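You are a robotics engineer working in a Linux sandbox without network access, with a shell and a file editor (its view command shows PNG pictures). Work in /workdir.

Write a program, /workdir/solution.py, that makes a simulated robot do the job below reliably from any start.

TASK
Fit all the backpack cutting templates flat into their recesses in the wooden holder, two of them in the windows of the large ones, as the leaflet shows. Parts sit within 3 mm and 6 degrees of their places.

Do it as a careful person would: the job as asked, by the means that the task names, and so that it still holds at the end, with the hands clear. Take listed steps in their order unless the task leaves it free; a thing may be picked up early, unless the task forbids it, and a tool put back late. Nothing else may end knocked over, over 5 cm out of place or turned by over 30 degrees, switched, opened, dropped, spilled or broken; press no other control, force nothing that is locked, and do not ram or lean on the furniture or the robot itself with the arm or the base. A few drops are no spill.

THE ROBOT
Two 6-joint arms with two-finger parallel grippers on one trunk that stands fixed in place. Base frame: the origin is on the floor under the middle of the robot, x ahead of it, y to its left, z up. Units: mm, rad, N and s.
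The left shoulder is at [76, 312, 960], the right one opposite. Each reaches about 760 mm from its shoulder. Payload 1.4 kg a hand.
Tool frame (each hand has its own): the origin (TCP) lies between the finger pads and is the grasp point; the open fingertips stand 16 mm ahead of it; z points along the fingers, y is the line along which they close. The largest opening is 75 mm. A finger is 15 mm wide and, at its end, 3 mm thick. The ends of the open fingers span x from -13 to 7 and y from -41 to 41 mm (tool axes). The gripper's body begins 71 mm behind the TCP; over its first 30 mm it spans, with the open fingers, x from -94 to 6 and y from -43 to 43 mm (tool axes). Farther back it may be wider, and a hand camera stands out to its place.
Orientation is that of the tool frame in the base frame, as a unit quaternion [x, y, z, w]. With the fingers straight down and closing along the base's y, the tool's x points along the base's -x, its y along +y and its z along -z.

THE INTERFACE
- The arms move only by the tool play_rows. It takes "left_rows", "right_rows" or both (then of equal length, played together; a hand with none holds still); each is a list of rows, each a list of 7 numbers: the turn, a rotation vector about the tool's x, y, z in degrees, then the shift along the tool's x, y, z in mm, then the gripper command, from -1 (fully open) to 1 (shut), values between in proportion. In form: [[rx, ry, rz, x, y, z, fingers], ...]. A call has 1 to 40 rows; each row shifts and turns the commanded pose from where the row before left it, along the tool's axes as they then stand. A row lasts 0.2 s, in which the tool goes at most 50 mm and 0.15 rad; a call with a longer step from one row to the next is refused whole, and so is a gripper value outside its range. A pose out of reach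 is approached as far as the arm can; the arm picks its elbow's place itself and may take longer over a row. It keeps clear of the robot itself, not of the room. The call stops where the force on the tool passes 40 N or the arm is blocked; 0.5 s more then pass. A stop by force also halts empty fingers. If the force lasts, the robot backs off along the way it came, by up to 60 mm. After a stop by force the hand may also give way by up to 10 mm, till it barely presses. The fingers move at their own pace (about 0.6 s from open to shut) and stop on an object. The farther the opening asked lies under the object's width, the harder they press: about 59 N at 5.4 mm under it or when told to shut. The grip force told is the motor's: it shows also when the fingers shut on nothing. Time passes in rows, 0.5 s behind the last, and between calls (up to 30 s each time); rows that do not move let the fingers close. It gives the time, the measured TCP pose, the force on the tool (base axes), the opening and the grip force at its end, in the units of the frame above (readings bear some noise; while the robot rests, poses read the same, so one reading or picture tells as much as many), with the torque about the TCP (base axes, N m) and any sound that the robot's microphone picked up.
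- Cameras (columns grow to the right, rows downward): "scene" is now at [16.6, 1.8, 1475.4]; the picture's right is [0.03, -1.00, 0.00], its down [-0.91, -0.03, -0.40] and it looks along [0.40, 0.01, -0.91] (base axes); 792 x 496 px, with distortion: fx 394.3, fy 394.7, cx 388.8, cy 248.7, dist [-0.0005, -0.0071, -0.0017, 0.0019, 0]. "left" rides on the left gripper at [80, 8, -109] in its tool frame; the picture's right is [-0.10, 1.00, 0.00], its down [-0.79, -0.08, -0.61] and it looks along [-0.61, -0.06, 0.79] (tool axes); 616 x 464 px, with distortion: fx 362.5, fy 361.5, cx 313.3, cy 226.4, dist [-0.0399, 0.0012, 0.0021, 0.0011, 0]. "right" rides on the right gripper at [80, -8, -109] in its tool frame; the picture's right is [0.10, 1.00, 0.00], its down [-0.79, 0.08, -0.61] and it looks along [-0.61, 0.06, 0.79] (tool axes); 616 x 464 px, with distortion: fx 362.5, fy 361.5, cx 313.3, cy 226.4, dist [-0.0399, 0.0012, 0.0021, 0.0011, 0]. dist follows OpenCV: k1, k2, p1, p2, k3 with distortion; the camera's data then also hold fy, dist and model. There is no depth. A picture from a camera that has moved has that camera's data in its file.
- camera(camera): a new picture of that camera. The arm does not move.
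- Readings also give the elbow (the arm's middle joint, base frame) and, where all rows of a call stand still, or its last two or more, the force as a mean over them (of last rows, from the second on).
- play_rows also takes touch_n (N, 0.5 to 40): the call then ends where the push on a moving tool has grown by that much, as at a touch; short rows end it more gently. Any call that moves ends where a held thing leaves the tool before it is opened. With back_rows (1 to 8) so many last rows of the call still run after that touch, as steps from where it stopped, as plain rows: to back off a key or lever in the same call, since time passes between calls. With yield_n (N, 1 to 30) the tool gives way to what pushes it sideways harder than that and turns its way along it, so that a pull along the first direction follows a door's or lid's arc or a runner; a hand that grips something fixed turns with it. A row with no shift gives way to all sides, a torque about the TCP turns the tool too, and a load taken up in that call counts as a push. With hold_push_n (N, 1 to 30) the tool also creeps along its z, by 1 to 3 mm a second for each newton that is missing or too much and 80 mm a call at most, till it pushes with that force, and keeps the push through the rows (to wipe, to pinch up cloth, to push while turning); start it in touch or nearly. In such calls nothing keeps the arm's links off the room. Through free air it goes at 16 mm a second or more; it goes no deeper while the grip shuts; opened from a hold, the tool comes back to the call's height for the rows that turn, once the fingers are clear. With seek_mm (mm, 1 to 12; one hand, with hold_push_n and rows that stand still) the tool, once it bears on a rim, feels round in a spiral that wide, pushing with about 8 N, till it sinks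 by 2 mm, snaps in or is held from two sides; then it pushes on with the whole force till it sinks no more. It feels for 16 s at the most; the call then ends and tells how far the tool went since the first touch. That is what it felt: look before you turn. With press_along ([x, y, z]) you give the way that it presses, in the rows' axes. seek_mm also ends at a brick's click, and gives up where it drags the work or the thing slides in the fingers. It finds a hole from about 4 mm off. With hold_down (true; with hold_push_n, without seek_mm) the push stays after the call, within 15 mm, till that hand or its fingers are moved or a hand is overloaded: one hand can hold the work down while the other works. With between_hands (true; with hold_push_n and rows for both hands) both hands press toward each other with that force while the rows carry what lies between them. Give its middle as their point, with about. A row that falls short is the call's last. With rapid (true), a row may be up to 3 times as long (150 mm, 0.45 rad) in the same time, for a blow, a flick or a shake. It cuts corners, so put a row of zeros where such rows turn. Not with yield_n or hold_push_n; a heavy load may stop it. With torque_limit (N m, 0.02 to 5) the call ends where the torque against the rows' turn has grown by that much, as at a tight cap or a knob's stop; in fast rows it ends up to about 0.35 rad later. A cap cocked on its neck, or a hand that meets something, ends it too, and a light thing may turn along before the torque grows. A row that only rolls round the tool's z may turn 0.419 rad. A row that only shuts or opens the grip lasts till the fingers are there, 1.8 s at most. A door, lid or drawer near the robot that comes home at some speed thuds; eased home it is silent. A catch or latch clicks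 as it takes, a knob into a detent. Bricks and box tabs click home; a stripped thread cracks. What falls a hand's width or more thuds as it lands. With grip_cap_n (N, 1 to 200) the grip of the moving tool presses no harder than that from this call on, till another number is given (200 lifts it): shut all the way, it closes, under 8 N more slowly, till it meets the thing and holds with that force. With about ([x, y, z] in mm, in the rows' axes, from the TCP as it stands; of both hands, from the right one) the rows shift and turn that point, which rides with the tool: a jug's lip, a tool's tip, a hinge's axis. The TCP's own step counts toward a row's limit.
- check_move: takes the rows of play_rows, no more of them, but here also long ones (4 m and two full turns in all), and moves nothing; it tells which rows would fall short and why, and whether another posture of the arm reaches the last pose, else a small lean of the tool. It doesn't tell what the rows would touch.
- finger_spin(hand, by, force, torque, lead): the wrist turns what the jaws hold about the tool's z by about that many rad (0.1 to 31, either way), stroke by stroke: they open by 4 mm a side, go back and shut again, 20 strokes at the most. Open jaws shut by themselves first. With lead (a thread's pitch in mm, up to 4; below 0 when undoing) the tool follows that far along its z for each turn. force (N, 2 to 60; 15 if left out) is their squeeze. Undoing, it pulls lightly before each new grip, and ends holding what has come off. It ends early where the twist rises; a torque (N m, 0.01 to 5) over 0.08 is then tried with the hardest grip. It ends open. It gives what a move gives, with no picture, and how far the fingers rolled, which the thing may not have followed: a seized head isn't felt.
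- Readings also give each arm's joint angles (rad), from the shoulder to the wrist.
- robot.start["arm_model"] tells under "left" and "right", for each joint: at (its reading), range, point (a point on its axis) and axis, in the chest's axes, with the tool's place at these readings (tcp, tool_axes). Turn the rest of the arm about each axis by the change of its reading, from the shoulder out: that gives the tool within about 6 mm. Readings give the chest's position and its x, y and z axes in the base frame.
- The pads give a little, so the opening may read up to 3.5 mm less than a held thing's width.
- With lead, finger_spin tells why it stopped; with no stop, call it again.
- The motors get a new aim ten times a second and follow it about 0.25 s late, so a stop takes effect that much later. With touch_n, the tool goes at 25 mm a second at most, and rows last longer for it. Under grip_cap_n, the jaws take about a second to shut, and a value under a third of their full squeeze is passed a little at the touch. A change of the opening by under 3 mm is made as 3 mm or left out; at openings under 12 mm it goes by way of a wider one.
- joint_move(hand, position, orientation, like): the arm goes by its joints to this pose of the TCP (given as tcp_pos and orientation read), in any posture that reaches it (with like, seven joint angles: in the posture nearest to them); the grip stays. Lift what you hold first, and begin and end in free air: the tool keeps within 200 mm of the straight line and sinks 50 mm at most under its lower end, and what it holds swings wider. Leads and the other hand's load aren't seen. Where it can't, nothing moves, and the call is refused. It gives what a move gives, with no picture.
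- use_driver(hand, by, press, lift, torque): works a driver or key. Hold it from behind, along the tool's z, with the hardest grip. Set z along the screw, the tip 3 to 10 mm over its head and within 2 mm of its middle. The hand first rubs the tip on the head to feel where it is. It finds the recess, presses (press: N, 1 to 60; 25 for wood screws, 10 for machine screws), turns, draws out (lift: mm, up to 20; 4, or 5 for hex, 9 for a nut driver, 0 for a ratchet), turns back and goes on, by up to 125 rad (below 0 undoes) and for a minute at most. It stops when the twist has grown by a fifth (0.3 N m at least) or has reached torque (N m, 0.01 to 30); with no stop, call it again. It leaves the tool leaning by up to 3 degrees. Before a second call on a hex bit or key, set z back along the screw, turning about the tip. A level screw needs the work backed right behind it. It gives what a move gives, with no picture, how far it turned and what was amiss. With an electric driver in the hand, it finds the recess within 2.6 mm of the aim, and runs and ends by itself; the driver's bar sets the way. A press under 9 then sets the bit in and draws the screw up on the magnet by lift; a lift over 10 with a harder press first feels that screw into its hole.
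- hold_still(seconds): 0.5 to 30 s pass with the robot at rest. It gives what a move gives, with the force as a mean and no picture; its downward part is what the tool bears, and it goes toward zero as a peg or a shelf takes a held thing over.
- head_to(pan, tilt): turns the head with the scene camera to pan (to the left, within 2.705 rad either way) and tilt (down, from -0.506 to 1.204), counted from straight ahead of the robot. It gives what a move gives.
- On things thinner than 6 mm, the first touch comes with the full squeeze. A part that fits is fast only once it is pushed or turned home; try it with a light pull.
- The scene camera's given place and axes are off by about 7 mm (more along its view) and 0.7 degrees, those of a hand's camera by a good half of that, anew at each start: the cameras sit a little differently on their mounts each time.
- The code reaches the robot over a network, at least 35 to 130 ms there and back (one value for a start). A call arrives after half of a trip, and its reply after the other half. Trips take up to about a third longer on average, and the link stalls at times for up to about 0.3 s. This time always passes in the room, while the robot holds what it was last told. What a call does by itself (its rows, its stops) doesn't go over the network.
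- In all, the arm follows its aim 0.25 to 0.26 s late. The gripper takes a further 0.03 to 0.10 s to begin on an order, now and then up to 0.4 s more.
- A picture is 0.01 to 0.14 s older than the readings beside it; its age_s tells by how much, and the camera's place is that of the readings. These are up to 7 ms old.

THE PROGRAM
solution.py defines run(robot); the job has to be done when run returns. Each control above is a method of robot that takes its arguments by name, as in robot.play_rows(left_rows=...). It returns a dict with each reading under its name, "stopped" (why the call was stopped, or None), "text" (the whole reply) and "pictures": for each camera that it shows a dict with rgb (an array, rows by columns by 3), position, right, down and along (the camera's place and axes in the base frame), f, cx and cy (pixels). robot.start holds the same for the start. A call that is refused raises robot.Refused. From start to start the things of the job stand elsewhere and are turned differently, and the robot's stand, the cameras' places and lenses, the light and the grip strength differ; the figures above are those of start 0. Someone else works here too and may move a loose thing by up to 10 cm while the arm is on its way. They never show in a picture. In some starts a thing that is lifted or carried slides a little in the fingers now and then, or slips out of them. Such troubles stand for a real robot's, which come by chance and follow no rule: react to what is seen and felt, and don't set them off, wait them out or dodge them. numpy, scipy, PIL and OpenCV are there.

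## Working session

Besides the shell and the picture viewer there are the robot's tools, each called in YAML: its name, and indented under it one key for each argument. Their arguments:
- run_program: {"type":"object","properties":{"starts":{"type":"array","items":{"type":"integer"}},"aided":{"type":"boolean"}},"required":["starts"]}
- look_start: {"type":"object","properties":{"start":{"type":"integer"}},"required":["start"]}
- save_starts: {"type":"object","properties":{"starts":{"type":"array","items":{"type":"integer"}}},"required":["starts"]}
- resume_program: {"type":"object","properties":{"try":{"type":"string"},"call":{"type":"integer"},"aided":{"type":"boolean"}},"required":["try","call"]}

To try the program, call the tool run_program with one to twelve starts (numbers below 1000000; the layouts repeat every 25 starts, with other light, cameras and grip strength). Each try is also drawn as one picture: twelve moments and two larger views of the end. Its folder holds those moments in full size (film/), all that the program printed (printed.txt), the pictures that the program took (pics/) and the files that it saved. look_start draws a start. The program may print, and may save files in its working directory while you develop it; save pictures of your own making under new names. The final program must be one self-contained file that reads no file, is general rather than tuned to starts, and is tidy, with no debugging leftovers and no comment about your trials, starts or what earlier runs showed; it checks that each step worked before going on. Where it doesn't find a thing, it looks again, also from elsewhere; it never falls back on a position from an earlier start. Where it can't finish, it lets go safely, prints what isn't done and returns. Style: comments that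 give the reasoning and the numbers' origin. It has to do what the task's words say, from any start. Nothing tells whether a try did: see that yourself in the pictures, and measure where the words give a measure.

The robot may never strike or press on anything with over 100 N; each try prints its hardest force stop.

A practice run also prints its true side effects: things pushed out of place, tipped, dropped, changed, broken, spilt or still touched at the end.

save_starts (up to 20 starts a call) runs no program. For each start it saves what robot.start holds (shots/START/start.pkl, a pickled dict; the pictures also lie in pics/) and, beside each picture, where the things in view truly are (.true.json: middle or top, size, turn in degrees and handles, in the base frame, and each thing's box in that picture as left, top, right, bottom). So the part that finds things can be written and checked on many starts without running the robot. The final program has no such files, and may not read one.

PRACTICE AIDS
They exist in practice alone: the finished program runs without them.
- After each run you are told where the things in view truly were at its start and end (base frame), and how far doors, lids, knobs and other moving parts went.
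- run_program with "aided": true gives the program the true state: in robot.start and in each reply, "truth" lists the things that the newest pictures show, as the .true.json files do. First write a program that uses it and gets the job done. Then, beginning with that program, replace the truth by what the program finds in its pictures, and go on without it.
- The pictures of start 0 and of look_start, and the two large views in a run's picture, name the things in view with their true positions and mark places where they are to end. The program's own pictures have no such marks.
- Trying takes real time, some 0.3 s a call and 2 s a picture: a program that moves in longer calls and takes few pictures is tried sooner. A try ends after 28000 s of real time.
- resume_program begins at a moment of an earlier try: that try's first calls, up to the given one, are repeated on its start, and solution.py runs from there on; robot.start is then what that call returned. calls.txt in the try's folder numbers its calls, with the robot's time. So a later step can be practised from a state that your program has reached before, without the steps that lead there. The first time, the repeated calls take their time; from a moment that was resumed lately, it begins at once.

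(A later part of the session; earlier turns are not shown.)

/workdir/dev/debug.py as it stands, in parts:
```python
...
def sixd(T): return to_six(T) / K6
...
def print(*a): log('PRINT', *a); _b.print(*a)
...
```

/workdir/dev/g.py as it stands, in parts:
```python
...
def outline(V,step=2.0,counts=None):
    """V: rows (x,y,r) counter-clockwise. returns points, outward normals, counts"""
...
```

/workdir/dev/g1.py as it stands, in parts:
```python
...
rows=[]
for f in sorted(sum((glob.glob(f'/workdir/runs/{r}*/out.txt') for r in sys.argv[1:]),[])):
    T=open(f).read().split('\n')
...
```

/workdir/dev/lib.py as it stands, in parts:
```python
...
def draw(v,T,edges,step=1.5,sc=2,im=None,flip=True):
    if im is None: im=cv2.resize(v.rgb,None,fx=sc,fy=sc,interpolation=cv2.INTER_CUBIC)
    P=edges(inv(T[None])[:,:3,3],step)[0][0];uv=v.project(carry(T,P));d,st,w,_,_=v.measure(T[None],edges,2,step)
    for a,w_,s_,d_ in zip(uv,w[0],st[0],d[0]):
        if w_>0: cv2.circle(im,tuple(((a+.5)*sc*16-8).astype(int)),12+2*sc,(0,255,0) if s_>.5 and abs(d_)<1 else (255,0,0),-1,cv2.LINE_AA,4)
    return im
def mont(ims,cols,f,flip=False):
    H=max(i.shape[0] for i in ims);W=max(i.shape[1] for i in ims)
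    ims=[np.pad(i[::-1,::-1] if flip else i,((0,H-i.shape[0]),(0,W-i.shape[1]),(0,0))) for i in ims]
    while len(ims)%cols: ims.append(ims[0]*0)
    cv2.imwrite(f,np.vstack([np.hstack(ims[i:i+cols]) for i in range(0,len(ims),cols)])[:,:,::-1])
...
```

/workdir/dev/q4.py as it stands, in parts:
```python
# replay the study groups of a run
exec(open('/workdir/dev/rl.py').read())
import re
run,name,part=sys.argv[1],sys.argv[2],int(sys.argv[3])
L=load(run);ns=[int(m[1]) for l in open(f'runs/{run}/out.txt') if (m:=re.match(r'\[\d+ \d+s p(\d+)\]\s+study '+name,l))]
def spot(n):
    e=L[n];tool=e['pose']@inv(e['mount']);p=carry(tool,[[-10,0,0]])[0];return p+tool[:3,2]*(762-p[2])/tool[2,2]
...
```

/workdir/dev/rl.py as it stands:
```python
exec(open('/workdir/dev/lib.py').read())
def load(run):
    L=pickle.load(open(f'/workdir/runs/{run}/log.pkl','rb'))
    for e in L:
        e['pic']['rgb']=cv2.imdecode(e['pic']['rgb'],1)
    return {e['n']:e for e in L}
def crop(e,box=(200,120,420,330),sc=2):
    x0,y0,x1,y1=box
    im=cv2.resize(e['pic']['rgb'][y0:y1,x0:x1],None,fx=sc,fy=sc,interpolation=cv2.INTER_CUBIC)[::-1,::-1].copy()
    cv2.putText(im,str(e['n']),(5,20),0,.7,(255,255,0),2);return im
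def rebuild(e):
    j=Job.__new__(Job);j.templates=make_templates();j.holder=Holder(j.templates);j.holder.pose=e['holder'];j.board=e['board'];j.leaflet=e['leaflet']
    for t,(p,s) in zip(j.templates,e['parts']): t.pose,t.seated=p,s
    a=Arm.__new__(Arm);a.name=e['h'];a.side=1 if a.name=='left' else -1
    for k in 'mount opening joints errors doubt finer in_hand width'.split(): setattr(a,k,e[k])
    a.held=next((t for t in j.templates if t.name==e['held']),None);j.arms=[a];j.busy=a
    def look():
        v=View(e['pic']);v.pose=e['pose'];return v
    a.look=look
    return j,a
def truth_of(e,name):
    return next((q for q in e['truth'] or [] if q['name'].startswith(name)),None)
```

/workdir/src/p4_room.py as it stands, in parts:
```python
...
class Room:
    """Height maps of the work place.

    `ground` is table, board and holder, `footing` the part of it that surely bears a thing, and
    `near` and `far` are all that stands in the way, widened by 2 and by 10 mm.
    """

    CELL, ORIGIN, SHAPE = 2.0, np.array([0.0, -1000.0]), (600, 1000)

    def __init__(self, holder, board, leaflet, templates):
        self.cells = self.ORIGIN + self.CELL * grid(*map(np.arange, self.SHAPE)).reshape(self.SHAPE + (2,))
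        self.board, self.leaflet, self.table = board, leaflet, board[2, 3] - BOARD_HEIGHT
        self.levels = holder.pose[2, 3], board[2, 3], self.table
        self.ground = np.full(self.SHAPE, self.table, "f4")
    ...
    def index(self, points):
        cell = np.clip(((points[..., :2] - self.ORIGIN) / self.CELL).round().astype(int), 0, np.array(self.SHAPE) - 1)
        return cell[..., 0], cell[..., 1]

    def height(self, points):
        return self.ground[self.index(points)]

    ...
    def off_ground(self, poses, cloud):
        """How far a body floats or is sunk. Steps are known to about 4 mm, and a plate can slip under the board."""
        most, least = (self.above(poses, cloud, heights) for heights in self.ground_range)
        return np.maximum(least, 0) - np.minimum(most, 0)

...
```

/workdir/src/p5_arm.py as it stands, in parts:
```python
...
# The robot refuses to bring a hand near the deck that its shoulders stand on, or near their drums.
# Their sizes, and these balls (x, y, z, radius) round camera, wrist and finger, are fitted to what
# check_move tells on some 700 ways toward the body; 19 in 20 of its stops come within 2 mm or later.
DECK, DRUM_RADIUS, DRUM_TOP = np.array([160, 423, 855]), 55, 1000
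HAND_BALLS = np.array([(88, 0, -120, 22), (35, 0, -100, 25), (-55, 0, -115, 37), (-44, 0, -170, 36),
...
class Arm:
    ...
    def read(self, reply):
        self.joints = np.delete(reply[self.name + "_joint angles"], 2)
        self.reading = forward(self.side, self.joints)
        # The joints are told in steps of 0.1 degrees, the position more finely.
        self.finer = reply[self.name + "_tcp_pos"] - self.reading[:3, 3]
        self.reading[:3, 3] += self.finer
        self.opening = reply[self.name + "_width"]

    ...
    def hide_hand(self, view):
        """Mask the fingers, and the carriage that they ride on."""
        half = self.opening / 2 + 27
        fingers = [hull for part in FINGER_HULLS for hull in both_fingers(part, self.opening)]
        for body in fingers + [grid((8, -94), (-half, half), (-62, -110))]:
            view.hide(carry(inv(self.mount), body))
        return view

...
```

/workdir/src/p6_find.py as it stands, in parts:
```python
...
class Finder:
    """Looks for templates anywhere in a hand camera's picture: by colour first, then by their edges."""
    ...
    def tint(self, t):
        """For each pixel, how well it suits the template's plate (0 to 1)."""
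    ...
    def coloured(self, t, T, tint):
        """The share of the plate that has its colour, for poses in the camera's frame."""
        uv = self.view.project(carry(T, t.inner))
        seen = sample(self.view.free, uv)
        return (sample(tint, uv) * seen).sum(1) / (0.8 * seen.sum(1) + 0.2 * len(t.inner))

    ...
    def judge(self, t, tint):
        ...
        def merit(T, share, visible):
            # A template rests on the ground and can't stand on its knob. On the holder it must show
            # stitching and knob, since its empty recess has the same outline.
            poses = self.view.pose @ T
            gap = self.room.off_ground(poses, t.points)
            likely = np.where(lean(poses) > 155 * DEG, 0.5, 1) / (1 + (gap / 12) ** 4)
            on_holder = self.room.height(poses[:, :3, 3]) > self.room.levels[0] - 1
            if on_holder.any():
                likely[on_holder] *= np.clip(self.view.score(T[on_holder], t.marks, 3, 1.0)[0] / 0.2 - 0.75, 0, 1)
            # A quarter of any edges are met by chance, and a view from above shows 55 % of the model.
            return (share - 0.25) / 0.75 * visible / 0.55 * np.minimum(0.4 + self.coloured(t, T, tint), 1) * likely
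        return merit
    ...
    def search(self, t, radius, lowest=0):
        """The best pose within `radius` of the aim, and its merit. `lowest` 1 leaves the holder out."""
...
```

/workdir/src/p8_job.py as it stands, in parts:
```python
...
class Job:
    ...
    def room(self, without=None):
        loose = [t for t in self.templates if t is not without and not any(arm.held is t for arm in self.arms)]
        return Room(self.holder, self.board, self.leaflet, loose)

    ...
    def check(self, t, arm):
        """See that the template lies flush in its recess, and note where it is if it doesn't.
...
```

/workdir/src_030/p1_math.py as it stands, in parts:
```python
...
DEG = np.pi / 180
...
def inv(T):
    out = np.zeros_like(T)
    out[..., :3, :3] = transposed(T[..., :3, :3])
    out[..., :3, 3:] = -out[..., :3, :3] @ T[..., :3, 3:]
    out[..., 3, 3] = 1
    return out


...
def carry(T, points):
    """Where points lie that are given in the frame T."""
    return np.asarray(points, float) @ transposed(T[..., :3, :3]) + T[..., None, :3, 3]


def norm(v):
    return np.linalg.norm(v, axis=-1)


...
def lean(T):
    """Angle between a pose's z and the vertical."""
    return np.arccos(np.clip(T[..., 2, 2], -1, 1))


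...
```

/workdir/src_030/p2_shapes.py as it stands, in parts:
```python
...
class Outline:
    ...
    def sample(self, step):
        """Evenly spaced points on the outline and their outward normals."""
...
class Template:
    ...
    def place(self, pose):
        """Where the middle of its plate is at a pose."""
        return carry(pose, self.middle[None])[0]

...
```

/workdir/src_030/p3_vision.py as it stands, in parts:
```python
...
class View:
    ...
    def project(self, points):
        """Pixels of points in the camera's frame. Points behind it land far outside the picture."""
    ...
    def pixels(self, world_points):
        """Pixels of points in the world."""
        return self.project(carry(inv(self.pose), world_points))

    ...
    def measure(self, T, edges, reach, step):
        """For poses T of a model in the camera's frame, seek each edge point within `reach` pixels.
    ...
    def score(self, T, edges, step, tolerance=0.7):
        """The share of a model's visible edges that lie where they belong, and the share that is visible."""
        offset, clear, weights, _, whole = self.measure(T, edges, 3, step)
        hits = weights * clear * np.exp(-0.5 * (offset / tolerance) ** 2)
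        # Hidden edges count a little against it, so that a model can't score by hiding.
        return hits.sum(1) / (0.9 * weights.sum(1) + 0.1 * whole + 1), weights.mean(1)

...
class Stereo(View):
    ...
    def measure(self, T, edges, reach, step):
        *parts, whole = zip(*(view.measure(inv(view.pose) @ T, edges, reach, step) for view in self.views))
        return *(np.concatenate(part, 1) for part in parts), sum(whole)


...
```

```bash
cd /workdir; export OMP_NUM_THREADS=1 OPENBLAS_NUM_THREADS=1; sed -n 325,362p runs/035_start133/out.txt | cut -c1-200; grep -n "scan handle\|study handle" runs/035_start133/out.txt | head -20; cat > dev/q6.py <<'EOF'
exec(open('/workdir/dev/rl.py').read())
L=load('035_start133')
j,a=rebuild(L[99]);t=next(t for t in j.templates if t.name=='handle');P=t.pose
ims=[]
for n in (95,96,97,98,99,100):
    j,a=rebuild(L[n]);t=next(t for t in j.templates if t.name=='handle');v=a.hide_hand(a.look())
    f=Finder(v,j.room(t),t.place(P));pose,m=f.check(t,P);T=(inv(v.pose)@pose)[None]
    sh,vis=v.score(T,t.edges,1.5);col=f.coloured(t,T,f.tint(t));print(n,m,sh,vis,col,sixd(pose), np.exp(np.median(sample(f.grey,v.project(carry(T[0],t.inner)))))-30)
    im=draw(v,T[0],t.edges,sc=2);x,y=(v.pixels(t.place(pose)[None])[0]*2).round().astype(int)
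    im=np.pad(im,((300,300),(300,300),(0,0)))[y+80:y+520,x+80:x+520][::-1,::-1].copy();cv2.putText(im,str(n),(5,20),0,.7,(255,255,0),2);ims.append(im)
mont(ims,3,'v/a.png')
EOF
python dev/q6.py
```

```text
[289 777s p92]   held [0.64, 0.68] [-0.43 -0.26  1.37 -0.29 -0.09 -0.22] 11.4
[289 777s p92]   holder 0.65 [-2.91 -1.   -0.96  0.19 -0.18  0.28]
[289 777s p92]   down [-0.02 -0.5   0.12 -0.37  0.05 -0.5 ] 0.1
[294 788s p93]   holder 0.87 [-0.97 -0.83 -0.98 -0.09 -0.12  0.09]
[296 792s p94]   holder 0.77 [-0.69 -0.44  0.01  0.07  0.02  0.07]
[296 792s p94]   inspect right strap 2 0.79 0.79 marks 0.85 [-0.39 -0.03  0.57 -0.04  0.05 -0.33] [-0.41 -0.03  0.61  0.01  0.26 -0.33] true ([506.0, -244.0, 792.0], -90.0, 0) 0.61
[299 804s p95]   study handle 0.23 (array([561.29, 151.16, 784.79]), 52)
[301 813s p96]   study handle 0.22 (array([572.42, 119.45, 771.71]), 54)
[301 813s p96]   agree 0.22 0.2 54 52
[303 825s p97]   study handle 0.36 (array([509.86,  99.33, 795.63]), 141)
[303 825s p97]   agree 0.22 0.2 54 52
[305 836s p98]   study handle 0.36 (array([490.21,  88.99, 787.24]), 68)
[305 836s p98]   agree 0.36 0.3 68 59
[305 836s p98]   cost 8.5
[305 836s p98] pick handle left 0 pitch 82 12.0 63
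[308 853s p99]   again 0.39 [  0.52   1.49  -3.7  -11.67   0.53  -1.57] 0.3 [  9.46  14.67  -0.97 166.54 -11.17   0.3 ]
[310 862s p99]   settle [-1.05  0.61  1.68  0.1  -0.24  0.1 ] 0.0
[311 864s p99]   settle [-1.11  1.69 -1.27 -0.3  -0.11  0.02] [0.09 0.33 0.   0.06 0.24 0.  ]
[312 865s p99]   settle [-0.76  0.29 -0.32 -0.15 -0.07  0.06] [0.05 0.27 0.24 0.1  0.23 0.12]
[313 867s p99]   grip [-0.76  0.29 -0.32 -0.15 -0.07  0.06] 0.0
[316 872s p99] 
[316 872s p99] PRINT handle: the fingers missed it
[318 875s p100]   study handle 0.3 (array([477.58,  84.72, 798.92]), 102)
[320 882s p101]   study handle 0.19 (array([462.03,  98.86, 778.25]), 28)
[320 882s p101]   agree 0.3 0.0 103 105
[322 889s p102]   scan handle 0.18 (73, array([440.,  96., 787.]))
[324 897s p103]   scan handle 0.25 (76, array([612.,  73., 776.]))
[326 905s p104]   study handle 0.2 (array([581.11,  54.98, 757.22]), 61)
[328 911s p105]   study handle 0.25 (array([627.1 ,  78.13, 776.77]), 92)
[328 911s p105]   agree 0.19 0.02 61 64
[331 927s p106]   scan handle 0.3 (101, array([352.,  85., 766.]))
[334 942s p107]   study handle 0.32 (array([345.14,  91.72, 770.17]), 130)
[336 950s p108]   study handle 0.44 (array([348.17,  89.32, 760.37]), 92)
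[336 950s p108]   agree 0.44 0.32 91 92
[338 959s p109]   study handle 0.33 (array([347.58,  92.65, 762.88]), 87)
[338 959s p109]   agree 0.43 0.33 91 87
[338 959s p109]   cost 6.0
[338 959s p109] pick handle right 0 pitch 68 12.0 89
34:[30 84s p13]   scan handle 0.22 (113, array([ 346., -211.,  769.]))
45:[32 112s p14]   scan handle 0.23 (99, array([ 299., -272.,  770.]))
54:[34 135s p15]   scan handle 0.24 (118, array([ 442., -480.,  793.]))
60:[36 153s p16]   scan handle 0.27 (58, array([ 559., -348.,  784.]))
66:[38 172s p17]   scan handle 0.13 (94, array([ 530., -501.,  761.]))
72:[40 185s p18]   scan handle 0.49 (85, array([ 448., -494.,  781.]))
77:[42 197s p19]   scan handle 0.31 (83, array([ 384., -492.,  764.]))
82:[44 213s p20]   scan handle 0.35 (119, array([379.,  22., 805.]))
87:[47 233s p21]   scan handle 0.4 (125, array([448.,  91., 797.]))
91:[49 243s p22]   scan handle 0.36 (53, array([560., 138., 774.]))
93:[51 252s p23]   scan handle 0.41 (58, array([563., 133., 773.]))
95:[53 262s p24]   scan handle 0.23 (138, array([667., 342., 777.]))
96:[55 270s p25]   scan handle 0.26 (93, array([458., 308., 768.]))
97:[57 279s p26]   scan handle 0.23 (87, array([382., 314., 772.]))
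98:[60 292s p27]   study handle 0.21 (array([ 493.92, -471.43,  764.43]), 0)
99:[62 299s p28]   study handle 0.3 (array([ 441.3 , -505.48,  773.89]), 85)
101:[64 307s p29]   study handle 0.25 (array([ 490.03, -475.75,  763.99]), 0)
103:[66 315s p30]   study handle 0.25 (array([ 440.4 , -475.85,  787.22]), 132)
331:[299 804s p95]   study handle 0.23 (array([561.29, 151.16, 784.79]), 52)
332:[301 813s p96]   study handle 0.22 (array([572.42, 119.45, 771.71]), 54)
95 0.05976644824300011 [0.36] [0.21] [0.79] [491.2   88.19 787.29  67.07  -5.68   7.75] 46.78415
96 -0.08536406170653409 [0.08] [0.21] [0.7] [488.59  88.01 783.83  64.36  -5.16   4.03] -29.0
97 0.3096036562052986 [0.61] [0.35] [0.99] [489.84  92.25 783.27  58.83  -1.94   6.49] 47.351433
98 0.32448716431147984 [0.79] [0.26] [0.57] [488.41  88.11 786.39  65.25  -5.24   6.49] 31.438126
99 0.320157943116487 [0.63] [0.35] [0.87] [490.91  91.89 784.72  61.46  -2.55   5.66] 31.557354
100 0.11959260620129045 [0.4] [0.33] [0.96] [489.38  89.   785.09  69.54  -6.96   5.89] 58.60853
```

View /workdir/v/a.png

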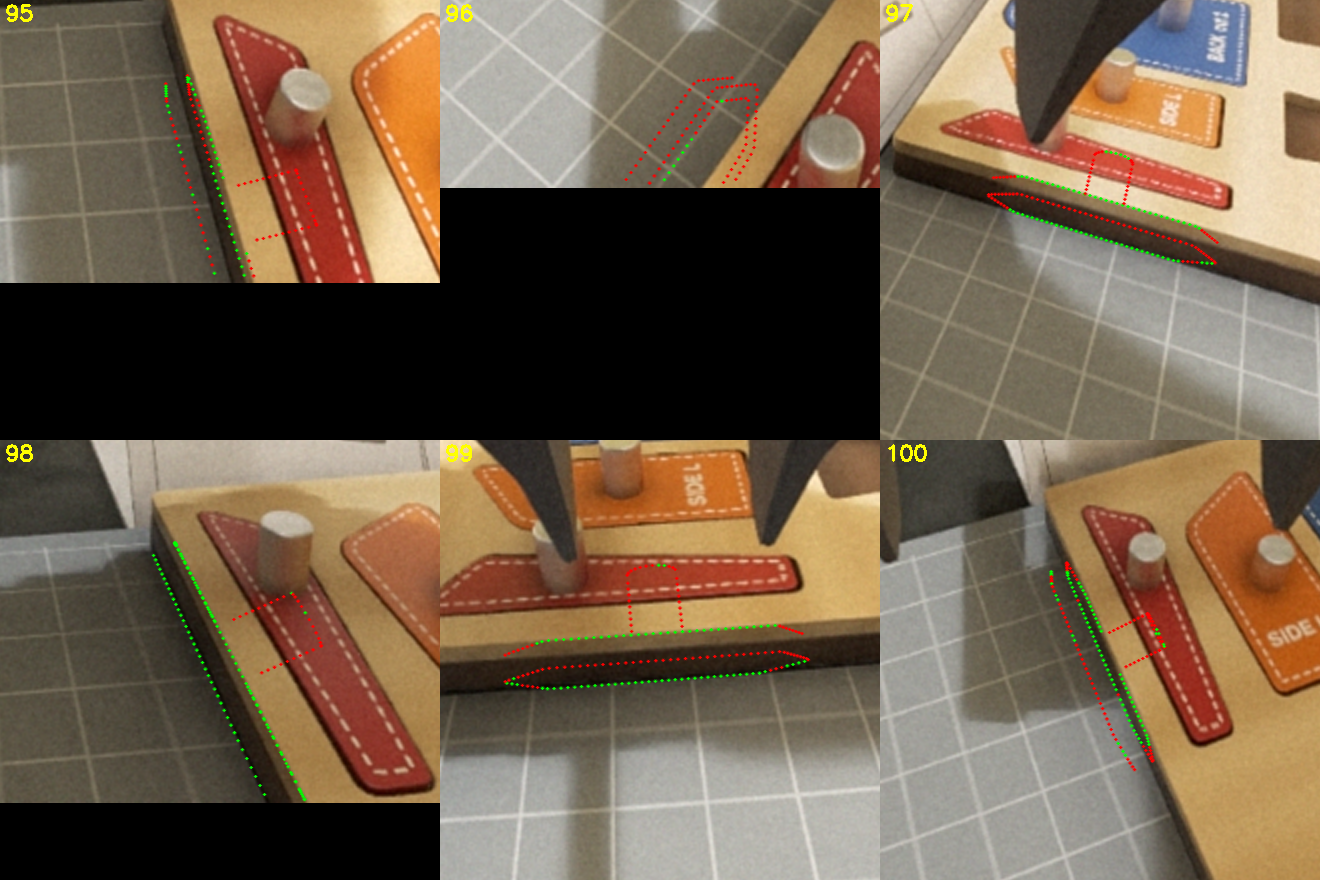

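```bash
cd /workdir; export OMP_NUM_THREADS=1 OPENBLAS_NUM_THREADS=1; cat > dev/q7.py <<'EOF'
# marks score of true (leaning/toppled) and false fits
exec(open('/workdir/dev/rl.py').read())
import re
mode=sys.argv[1];out=[]
def marks(v,t,pose):
    T=(inv(v.pose)@pose)[None]
    o,c,w,_,whole=v.measure(T,t.marks,3,3);hits=(w*c*np.exp(-.5*o**2)).sum()
    return v.score(T,t.marks,3,1.0)[0][0],w.sum(),hits/(w.sum()+1e-6)
for d in sorted(sum((glob.glob(f'/workdir/runs/{r}*/out.txt') for r in sys.argv[2:]),[])):
    run=d.split('/')[-2];T=open(d).read().split('\n');L=None
    if mode=='true':
        for i,l in enumerate(T):
            m=re.match(r'\[\d+ \d+s p(\d+)\] pick (.*) (left|right) [\d.]+ pitch (-?\d+) ([\d.]+) (\d+)',l)
            if not m or int(m[6])<30: continue
            g=next((x for x in T[i+1:i+14] if ' grip [' in x or 'PRINT' in x),'')
            if 'grip' not in g or float(g.split()[-1])<4: continue
            L=L or load(run);n0=int(m[1])+1
            j,a=rebuild(L[n0]);P=next(t for t in j.templates if t.name==m[2]).pose
            ns=[int(s[1]) for x in T[:i] if (s:=re.match(r'\[\d+ \d+s p(\d+)\]\s+study '+m[2],x))][-3:]+[n0]
            for n in ns:
                j,a=rebuild(L[n]);t=next(t for t in j.templates if t.name==m[2]);v=a.hide_hand(a.look())
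                pose,mer=Finder(v,j.room(t),t.place(P)).check(t,P)
                if mer>0.15: print('T',run,n,m[2].replace(' ','_'),m[6],'%.2f'%mer,'%.2f %.1f %.2f'%marks(v,t,pose),flush=True)
    else:
        for l in T:
            m=re.match(r'\[\d+ \d+s p(\d+)\]\s+(scan|study) (handle|lash patch) ([\d.]+) .*array\(\[(.*?)\]',l)
            if not m or float(m[4])<0.27: continue
            L=L or load(run);e=L[int(m[1])];p=np.array(eval(m[5]));q=truth_of(e,m[3])
            if q and norm(np.array(q['centre'])[:2]-p[:2])<45: continue
            j,a=rebuild(e);t=next(t for t in j.templates if t.name==m[3]);v=a.hide_hand(a.look())
            pose,mer=Finder(v,j.room(t),p).search(t,30)
            if pose is not None and mer>0.2: print('F',run,m[1],m[3].replace(' ','_'),round(lean(pose)/DEG),'%.2f'%mer,'%.2f %.1f %.2f'%marks(v,t,pose),flush=True)
EOF
(timeout 500 python dev/q7.py true 035 034 033 031 030 029 > /tmp/q0.txt &  timeout 500 python dev/q7.py false 035 034 > /tmp/q1.txt; wait); wc -l /tmp/q0.txt /tmp/q1.txt; sort -k9,9n /tmp/q0.txt | head -40; echo; sort -k9,9n /tmp/q1.txt | awk '{print $2,$3,$4,$5,$6,$7,$8,$9}' | column -c 200
```

```text
  159 /tmp/q0.txt
   91 /tmp/q1.txt
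  250 total
T 031_start77 125 left_strap 95 0.22 0.00 6.5 0.00
T 034_start137 29 lash_patch 113 0.21 0.00 0.0 0.00
T 031_start77 126 left_strap 95 0.31 0.21 4.4 0.25
T 035_start119 29 lash_patch 111 0.36 0.19 2.8 0.26
T 035_start133 107 handle 89 0.31 0.25 46.6 0.26
T 029_start50 28 side_pocket 43 0.29 0.27 39.3 0.28
T 035_start119 80 left_strap 92 0.47 0.28 5.8 0.33
T 031_start59 140 handle 56 0.18 0.36 50.4 0.36
T 035_start119 28 lash_patch 111 0.24 0.36 29.2 0.38
T 031_start77 131 left_strap 95 0.36 0.34 5.8 0.40
T 030_start95 32 side_pocket 50 0.28 0.41 36.8 0.43
T 034_start112 36 side_pocket 44 0.38 0.42 37.7 0.43
T 030_start75 146 side_pocket 43 0.37 0.45 39.4 0.46
T 033_start112 34 side_pocket 45 0.41 0.45 41.9 0.46
T 035_start122 31 left_strap 100 0.56 0.46 55.9 0.47
T 035_start124 28 lash_patch 114 0.20 0.46 27.7 0.48
T 034_start137 34 side_pocket 45 0.44 0.48 42.6 0.49
T 031_start77 127 left_strap 95 0.23 0.46 8.5 0.51
T 030_start95 101 handle 105 0.37 0.46 8.6 0.52
T 031_start79 34 side_pocket 38 0.47 0.51 38.9 0.52
T 035_start120 30 side_pocket 49 0.33 0.50 33.4 0.52
T 030_start85 27 lash_patch 113 0.46 0.44 4.9 0.53
T 034_start112 35 side_pocket 44 0.52 0.52 45.4 0.53
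T 029_start50 29 side_pocket 43 0.51 0.53 47.7 0.54
T 029_start70 31 side_pocket 49 0.37 0.53 36.9 0.54
T 030_start95 31 side_pocket 50 0.55 0.54 43.8 0.55
T 034_start112 28 lash_patch 114 0.29 0.50 11.0 0.55
T 035_start122 27 lash_patch 53 0.51 0.54 31.6 0.56
T 035_start123 27 lash_patch 44 0.54 0.55 36.3 0.56
T 030_start84 28 lash_patch 51 0.49 0.55 36.7 0.57
T 031_start59 28 lash_patch 51 0.61 0.55 36.1 0.57
T 033_start112 168 side_pocket 45 0.55 0.56 45.6 0.57
T 034_start137 111 side_pocket 45 0.61 0.56 46.4 0.57
T 035_start119 32 left_strap 118 0.40 0.46 4.4 0.57
T 035_start120 106 side_pocket 49 0.45 0.56 42.7 0.57
T 035_start123 28 lash_patch 44 0.72 0.56 40.4 0.57
T 029_start50 27 side_pocket 43 0.56 0.57 43.4 0.58
T 030_start84 34 side_pocket 45 0.45 0.57 38.7 0.58
T 030_start95 33 side_pocket 50 0.55 0.56 42.8 0.58
T 031_start48 28 lash_patch 47 0.75 0.57 41.4 0.58
bash: column: command not found
```

```bash
cd /workdir; sort -k9,9n /tmp/q1.txt | awk '{print $4,$5,$6,$7,$8,$9}' | paste - - - ; echo; awk '{print int($9*10)/10}' /tmp/q0.txt | sort | uniq -c
```

```text
handle 89 0.33 0.00 8.5 0.00	handle 123 0.34 0.00 8.5 0.00	handle 113 0.48 0.00 8.5 0.00
handle 95 0.37 0.00 8.5 0.00	lash_patch 147 0.29 0.00 0.0 0.00	lash_patch 140 0.27 0.00 0.0 0.00
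lash_patch 148 0.30 0.00 0.0 0.00	handle 110 0.30 0.00 2.4 0.00	handle 52 0.40 0.00 8.5 0.00
handle 64 0.48 0.00 8.5 0.00	lash_patch 131 0.26 0.00 0.0 0.00	handle 108 0.34 0.00 8.5 0.00
lash_patch 138 0.30 0.00 0.0 0.00	handle 94 0.38 0.00 8.5 0.00	lash_patch 151 0.31 0.00 0.0 0.00
handle 63 0.40 0.00 8.5 0.00	lash_patch 61 0.30 0.00 8.4 0.00	lash_patch 138 0.31 0.00 0.0 0.00
handle 93 0.23 0.00 8.5 0.00	handle 83 0.40 0.00 8.5 0.00	handle 85 0.31 0.00 8.5 0.00
handle 77 0.45 0.00 8.5 0.00	handle 129 0.34 0.00 8.5 0.00	handle 104 0.40 0.01 8.5 0.01
handle 110 0.32 0.01 8.5 0.01	handle 47 0.36 0.01 8.5 0.01	handle 75 0.42 0.02 8.5 0.02
handle 91 0.35 0.02 8.4 0.02	lash_patch 108 0.27 0.02 4.8 0.02	handle 88 0.37 0.03 8.5 0.03
handle 84 0.40 0.03 8.5 0.03	handle 125 0.34 0.04 8.5 0.04	handle 88 0.42 0.04 8.5 0.04
lash_patch 135 0.30 0.03 8.5 0.04	handle 93 0.34 0.03 8.5 0.04	lash_patch 53 0.32 0.03 8.5 0.04
handle 94 0.37 0.04 8.5 0.05	handle 88 0.42 0.04 8.5 0.05	handle 89 0.37 0.05 8.4 0.06
handle 86 0.42 0.05 8.5 0.06	handle 78 0.35 0.05 8.4 0.06	handle 133 0.33 0.06 8.5 0.07
handle 128 0.40 0.06 8.4 0.07	handle 91 0.41 0.06 8.5 0.07	handle 122 0.40 0.06 8.5 0.07
handle 93 0.38 0.06 8.4 0.07	handle 92 0.40 0.07 8.5 0.07	handle 65 0.34 0.06 8.5 0.07
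handle 91 0.40 0.07 8.5 0.08	handle 85 0.49 0.07 8.5 0.08	handle 93 0.40 0.08 8.4 0.09
handle 91 0.40 0.08 8.5 0.09	handle 130 0.32 0.08 8.4 0.09	handle 66 0.34 0.08 8.5 0.09
handle 124 0.46 0.08 8.4 0.09	handle 65 0.31 0.08 8.5 0.09	handle 111 0.28 0.09 8.5 0.10
handle 52 0.41 0.09 8.5 0.10	handle 123 0.42 0.11 8.5 0.12	handle 88 0.44 0.11 8.5 0.12
handle 125 0.40 0.11 8.5 0.12	handle 83 0.32 0.12 8.4 0.13	handle 86 0.49 0.12 8.5 0.13
handle 122 0.34 0.13 8.4 0.15	lash_patch 96 0.29 0.13 8.5 0.15	lash_patch 74 0.29 0.14 8.5 0.15
handle 63 0.35 0.14 8.5 0.16	handle 70 0.29 0.16 8.4 0.17	handle 103 0.30 0.16 8.5 0.17
handle 63 0.37 0.15 8.5 0.17	handle 73 0.30 0.18 8.5 0.20	handle 122 0.29 0.19 8.6 0.21
handle 87 0.45 0.20 8.5 0.22	handle 128 0.36 0.19 8.4 0.22	lash_patch 65 0.35 0.21 8.5 0.24
handle 95 0.34 0.23 8.5 0.26	handle 94 0.41 0.23 8.4 0.26	handle 56 0.44 0.25 8.4 0.28
handle 85 0.36 0.28 8.5 0.32	handle 112 0.32 0.30 8.5 0.33	handle 107 0.40 0.30 8.4 0.34
handle 131 0.35 0.31 8.5 0.34	handle 106 0.47 0.30 8.4 0.34	handle 104 0.34 0.31 8.5 0.35
handle 104 0.42 0.31 8.5 0.35	handle 85 0.37 0.38 11.0 0.41	handle 0 0.31 0.50 43.3 0.52
handle 0 0.30 0.55 41.1 0.56	handle 25 0.32 0.56 50.4 0.57	handle 77 0.25 0.61 48.2 0.62
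lash_patch 107 0.28 0.37 0.6 0.99		

      2 0
      4 0.2
      3 0.3
      8 0.4
     27 0.5
     53 0.6
     37 0.7
     18 0.8
      7 0.9
```

```bash
cd /workdir; export OMP_NUM_THREADS=1 OPENBLAS_NUM_THREADS=1; cp -r src src_035; python - <<'EOF'
p='src/p6_find.py'
s=open(p).read()
old=s[s.index("            # A template rests on the ground and can't stand on its knob."):s.index("            # A quarter of any edges are met by chance")]
new='''            # A template rests on the ground and can't stand on its knob.
            poses = self.view.pose @ T
            gap = self.room.off_ground(poses, t.points)
            likely = np.where(lean(poses) > 155 * DEG, 0.5, 1) / (1 + (gap / 12) ** 4)
            # Knob and stitching tell a plate from the straight edges of board and holder. On the holder
            # they must show clearly, since an empty recess has the very same outline.
            marks = self.view.score(T, t.marks, 3, 1.0)[0] / 0.2
            on_holder = self.room.height(poses[:, :3, 3]) > self.room.levels[0] - 1
            likely *= np.where(on_holder, np.clip(marks - 0.75, 0, 1), np.clip(marks, 0.4, 1))
'''
s=s.replace(old,new);open(p,'w').write(s)
EOF
cat > dev/q8.py <<'EOF'
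# replay study pictures: old merit vs new, and whether near truth
exec(open('/workdir/dev/rl.py').read())
import re
part=int(sys.argv[1]);k=0
for d in sorted(sum((glob.glob(f'/workdir/runs/{r}*/out.txt') for r in sys.argv[2:]),[])):
    run=d.split('/')[-2];L=None
    for l in open(d):
        m=re.match(r'\[\d+ \d+s p(\d+)\]\s+study (.*?) (-?[\d.]+) (?:.*array\(\[(.*?)\]\), (\d+))?',l)
        if not m: continue
        k+=1
        if k%2!=part: continue
        L=L or load(run);e=L[int(m[1])];q=truth_of(e,m[2])
        tool=e['pose']@inv(e['mount']);p=carry(tool,[[-10,0,0]])[0];spot=p+tool[:3,2]*(762-p[2])/tool[2,2]
        j,a=rebuild(e);t=next(t for t in j.templates if t.name==m[2]);t0=time.time()
        pose,mer=Finder(a.hide_hand(a.look()),j.room(t),spot).search(t,70)
        there=q is not None and norm(np.array(q['centre'])[:2]-spot[:2])<70
        print('T' if there else 'F',run,m[1],m[2].replace(' ','_'),'old',m[3],m[5],'new %.2f'%mer,pose is not None and round(lean(pose)/DEG),'true',q and q.get('tilt'),'%.1fs'%(time.time()-t0),flush=True)
EOF
(timeout 570 python dev/q8.py 0 035 034 > /tmp/q0.txt &  timeout 570 python dev/q8.py 1 035 034 > /tmp/q1.txt; wait); cat /tmp/q0.txt /tmp/q1.txt | sort -k1,1 -k2,2 -k3,3n | cut -d' ' -f1-13
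```

```text
F 035_start120 27 handle old 0.38 92 new 0.21 134 true 106 4.1s
F 035_start120 28 handle old 0.31 131 new 0.22 81 true 106 2.7s
F 035_start133 27 handle old 0.21 0 new 0.17 57 true 106 4.0s
F 035_start133 28 handle old 0.3 85 new 0.13 85 true 106 2.5s
F 035_start133 29 handle old 0.25 0 new 0.25 52 true 106 5.2s
F 035_start133 30 handle old 0.25 132 new 0.25 132 true 106 5.9s
F 035_start133 95 handle old 0.23 52 new 0.27 128 true 90 6.5s
F 035_start133 96 handle old 0.22 54 new 0.22 54 true 90 6.2s
F 035_start133 97 handle old 0.36 141 new 0.21 116 true 90 6.2s
F 035_start133 98 handle old 0.36 68 new 0.23 19 true 90 3.9s
F 035_start133 100 handle old 0.3 102 new 0.22 103 true 90 4.0s
F 035_start133 101 handle old 0.19 28 new 0.19 27 true 90 2.8s
F 035_start133 104 handle old 0.2 61 new 0.19 77 true 90 2.6s
F 035_start133 105 handle old 0.25 92 new 0.21 97 true 90 3.9s
T 034_start112 27 lash_patch old 0.35 115 new 0.35 115 true 113 4.9s
T 034_start112 28 lash_patch old 0.29 135 new 0.29 114 true 113 3.7s
T 034_start112 29 lash_patch old 0.2 107 new 0.19 114 true 113 5.8s
T 034_start112 30 lash_patch old 0.25 113 new 0.26 114 true 113 4.8s
T 034_start112 31 front_pocket old 0.78 0 new 0.77 0 true 0 0.5s
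T 034_start112 32 handle old 0.32 0 new 0.32 0 true 0 2.7s
T 034_start112 33 handle old 0.53 0 new 0.53 0 true 0 2.7s
T 034_start112 34 handle old 0.59 0 new 0.59 0 true 0 3.8s
T 034_start112 35 side_pocket old 0.52 45 new 0.52 45 true 45 2.7s
T 034_start112 36 side_pocket old 0.38 44 new 0.38 44 true 45 2.7s
T 034_start112 37 side_pocket old 0.68 44 new 0.68 44 true 45 2.9s
T 034_start112 78 right_gusset old 0.92 0 new 0.92 0 true 0 0.6s
T 034_start137 27 lash_patch old 0.35 113 new 0.35 113 true 113 4.4s
T 034_start137 28 lash_patch old 0.3 113 new 0.30 113 true 113 4.4s
T 034_start137 29 lash_patch old 0.25 97 new 0.24 97 true 113 5.7s
T 034_start137 30 right_strap old 0.69 0 new 0.69 0 true 0 0.5s
T 034_start137 31 handle old 0.52 0 new 0.53 0 true 0 3.9s
T 034_start137 32 handle old 0.52 0 new 0.52 0 true 0 2.7s
T 034_start137 33 side_pocket old 0.64 45 new 0.64 45 true 45 2.7s
T 034_start137 34 side_pocket old 0.44 45 new 0.43 45 true 45 2.8s
T 034_start137 67 left_gusset old 0.84 0 new 0.84 1 true 0 0.5s
T 035_start115 35 back_panel old 0.83 0 new 0.83 0 true 0 0.8s
T 035_start116 27 left_strap old 0.75 18 new 0.75 18 true 19 3.0s
T 035_start116 28 left_strap old 0.39 18 new 0.39 18 true 19 3.1s
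T 035_start116 29 left_strap old 0.8 18 new 0.62 0 true 19 0.8s
T 035_start118 27 lash_patch old 0.36 113 new 0.37 113 true 113 5.7s
T 035_start118 28 lash_patch old 0.3 128 new 0.30 127 true 113 5.5s
T 035_start118 29 lash_patch old 0.41 113 new 0.41 113 true 113 5.7s
T 035_start118 30 side_pocket old 0.83 0 new 0.83 0 true 0 0.4s
T 035_start118 71 right_gusset old 0.89 0 new 0.89 0 true 0 0.5s
T 035_start119 27 lash_patch old 0.41 113 new 0.41 113 true 113 5.5s
T 035_start119 28 lash_patch old 0.26 113 new 0.26 113 true 113 4.8s
T 035_start119 29 lash_patch old 0.36 109 new 0.36 110 true 113 4.9s
T 035_start119 30 left_strap old 0.46 118 new 0.46 118 true 117 2.6s
T 035_start119 31 left_strap old 0.36 116 new 0.36 116 true 117 2.8s
T 035_start119 32 left_strap old 0.4 117 new 0.40 117 true 117 2.5s
T 035_start119 79 left_strap old 0.4 90 new 0.39 90 true 90 2.9s
T 035_start119 80 left_strap old 0.47 94 new 0.32 43 true 90 2.8s
T 035_start120 29 side_pocket old 0.62 51 new 0.62 51 true 49 2.9s
T 035_start120 30 side_pocket old 0.33 49 new 0.32 49 true 49 2.8s
T 035_start120 31 side_pocket old 0.73 48 new 0.73 48 true 49 2.9s
T 035_start120 51 front_pocket old 0.65 0 new 0.65 0 true 0 0.5s
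T 035_start120 90 handle old 0.41 104 new 0.43 75 true 106 5.4s
T 035_start120 91 handle old 0.33 54 new 0.27 133 true 106 2.8s
T 035_start120 92 handle old 0.33 108 new 0.33 108 true 106 5.7s
T 035_start121 27 left_strap old 0.66 0 new 0.66 0 true 13 0.9s
T 035_start121 28 side_pocket old 0.75 0 new 0.75 0 true 0 0.5s
T 035_start122 27 lash_patch old 0.51 53 new 0.50 53 true 53 3.5s
T 035_start122 28 lash_patch old 0.57 52 new 0.57 52 true 53 3.6s
T 035_start122 29 left_strap old 0.35 100 new 0.35 100 true 101 2.9s
T 035_start122 30 left_strap old 0.36 101 new 0.36 101 true 101 2.9s
T 035_start122 31 left_strap old 0.55 101 new 0.55 101 true 101 2.9s
T 035_start123 27 lash_patch old 0.55 45 new 0.54 45 true 45 2.4s
T 035_start123 28 lash_patch old 0.72 44 new 0.73 44 true 45 2.1s
T 035_start124 27 lash_patch old 0.38 114 new 0.38 114 true 113 3.6s
T 035_start124 28 lash_patch old 0.31 134 new 0.31 134 true 113 3.5s
T 035_start124 29 lash_patch old 0.45 113 new 0.45 114 true 113 4.5s
T 035_start124 30 side_pocket old 0.79 0 new 0.79 0 true 0 0.5s
T 035_start133 107 handle old 0.32 130 new 0.34 116 true 90 5.2s
T 035_start133 108 handle old 0.44 92 new 0.43 91 true 90 4.0s
T 035_start133 109 handle old 0.33 87 new 0.33 94 true 90 5.6s
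T 035_start134 27 lash_patch old 0.62 53 new 0.62 53 true 51 2.4s
T 035_start134 28 lash_patch old 0.58 51 new 0.58 51 true 51 2.3s
T 035_start134 29 left_strap old 0.75 14 new 0.75 14 true 13 3.0s
T 035_start134 30 left_strap old 0.44 13 new 0.44 13 true 13 2.8s
T 035_start134 31 handle old 0.63 56 new 0.63 56 true 56 5.2s
T 035_start134 32 handle old 0.59 57 new 0.57 57 true 56 3.6s
T 035_start134 33 side_pocket old 0.79 44 new 0.79 44 true 45 2.8s
T 035_start134 34 side_pocket old 0.55 45 new 0.55 45 true 45 2.7s
T 035_start134 75 right_gusset old 1.01 0 new 1.01 0 true 0 0.5s
```

```bash
cd /workdir; python - <<'EOF'
p='src/p5_arm.py'
s=open(p).read()
old=s[s.index("# Their sizes, and these balls"):s.index("DECK, DRUM_RADIUS")]
s=s.replace(old,'''# Their sizes, and these balls (x, y, z, radius) round camera, wrist and finger, are a model of the
# limits that check_move tells.
''')
open(p,'w').write(s)
p='src/p4_room.py'
s=open(p).read()
s=s.replace('''    `ground` is table, board and holder, `footing` the part of it that surely bears a thing, and
    `near` and `far` are all that stands in the way, widened by 2 and by 10 mm.
''','''    `ground` is table, board and holder, `ground_range` the lowest and highest that it may be, and
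    `footing` the part of it that surely bears a thing. `near` and `far` are all that stands in the
    way, widened by 2 and by 10 mm.
''')
open(p,'w').write(s)
EOF
python fin.py; python - <<'EOF'
import ast,re
src=open('/workdir/solution.py').read();tree=ast.parse(src)
names=set()
for n in ast.walk(tree):
    if isinstance(n,(ast.FunctionDef,ast.ClassDef)): names.add(n.name)
    elif isinstance(n,ast.Name) and isinstance(n.ctx,ast.Store): names.add(n.id)
    elif isinstance(n,ast.Attribute) and isinstance(n.ctx,ast.Store): names.add(n.attr)
    elif isinstance(n,ast.arg): names.add(n.arg)
used={n.id for n in ast.walk(tree) if isinstance(n,ast.Name) and isinstance(n.ctx,ast.Load)}|{n.attr for n in ast.walk(tree) if isinstance(n,ast.Attribute) and isinstance(n.ctx,ast.Load)}
print('unused',sorted(names-used))
# locals unused per function
for f in ast.walk(tree):
    if isinstance(f,ast.FunctionDef):
        st={n.id for n in ast.walk(f) if isinstance(n,ast.Name) and isinstance(n.ctx,ast.Store)}|{a.arg for a in f.args.args}
        ld={n.id for n in ast.walk(f) if isinstance(n,ast.Name) and isinstance(n.ctx,ast.Load)}
        if st-ld-{'_','self'}: print(f.name,st-ld-{'_','self'})
import builtins
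print('undefined',{n.id for n in ast.walk(tree) if isinstance(n,ast.Name) and isinstance(n.ctx,ast.Load)}-names-set(dir(builtins))-{'np','cv2','suppress','ConvexHull','Rotation'})
EOF
grep -n -i "start\b\|trial\|earlier\|run \|runs\|tried\|measured" solution.py | cut -c1-170
```

```text
1907 lines; 25 dropped
unused ['_', '__init__']
undefined {'trouble'}
10:5. Load and recess are measured in the same picture, and the load is lowered till it is seen sunk.
126:# Link lengths and joint ranges are those of robot.start["arm_model"]. The third reading of each
175:# All sizes were measured in close pictures of the set. An outline is a list of corners
211:        run = np.r_[0, np.cumsum(np.c_[self.radius * np.diff(angle), np.maximum(sides, 1e-6)].ravel())]
551:        # A step counts only if it runs the model's way: `grain` holds its doubled angle.
816:    # How far friction leaves each joint short of its command, as measured in free air.
823:        self.read(robot.start)
826:        self.mount = inv(self.reading) @ View(robot.start["pictures"][name]).pose
879:        """Add a camera pose measured on the holder, and solve for the arm's errors anew."""
885:            trials = self.errors + np.r_[np.zeros((1, 12)), np.diag(self.ERRORS) * 1e-3]
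886:            misses = (to_six(inv(tools) @ self.tool_at(joints, trials[:, None])) / noise).reshape(13, -1)
924:                # The robot has changed its commanded pose, to somewhere near the measured one.
933:    def between(self, start, end, speed):
934:        """Joint angles from after `start` to `end`, so that a row stays under `speed` mm and 0.12 rad."""
935:        line = forward(self.side, np.linspace(start, end, 21))
938:        return list(np.linspace(start, end, int(rows) + 2)[1:])
969:        start = self.aim
973:        tried = []
975:            up, over = np.clip([start + raises[i], goal + raises[j]], JOINT_LOW + 0.03, JOINT_HIGH - 0.03)
976:            route = [start] + [up] * min(i, 1) + [over] * min(j, 1) + [goal]
977:            tried.append((self.shortfall(room, route), route))
978:            if tried[-1][0] <= 0:
980:        route = min(tried, key=lambda way: way[0])[1]
984:        last = path[-2] if len(path) > 1 else start
990:        """A short straight move in which each joint is led by its dead band, and `more`, from the start."""
1003:            start, goal = self.joints_for(np.array([self.tool, target]))
1008:            more = np.clip(more + (goal - self.joints_for(self.tool)) * np.sign(goal - start), 0, 0.6 * DEG)
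1099:            # Board and table are as white and as black, but only a thing has edges that run all ways.
1197:APPROACH, LIFT = 40.0, 32.0   # straight runs to a grasp and up from it; the lift clears other knobs
```

```bash
cd /workdir; cp solution.py final_036.py; cp -r src src_036; md5sum solution.py
```

```text
b9138bda423d63425364c02550d38b69  solution.py
```

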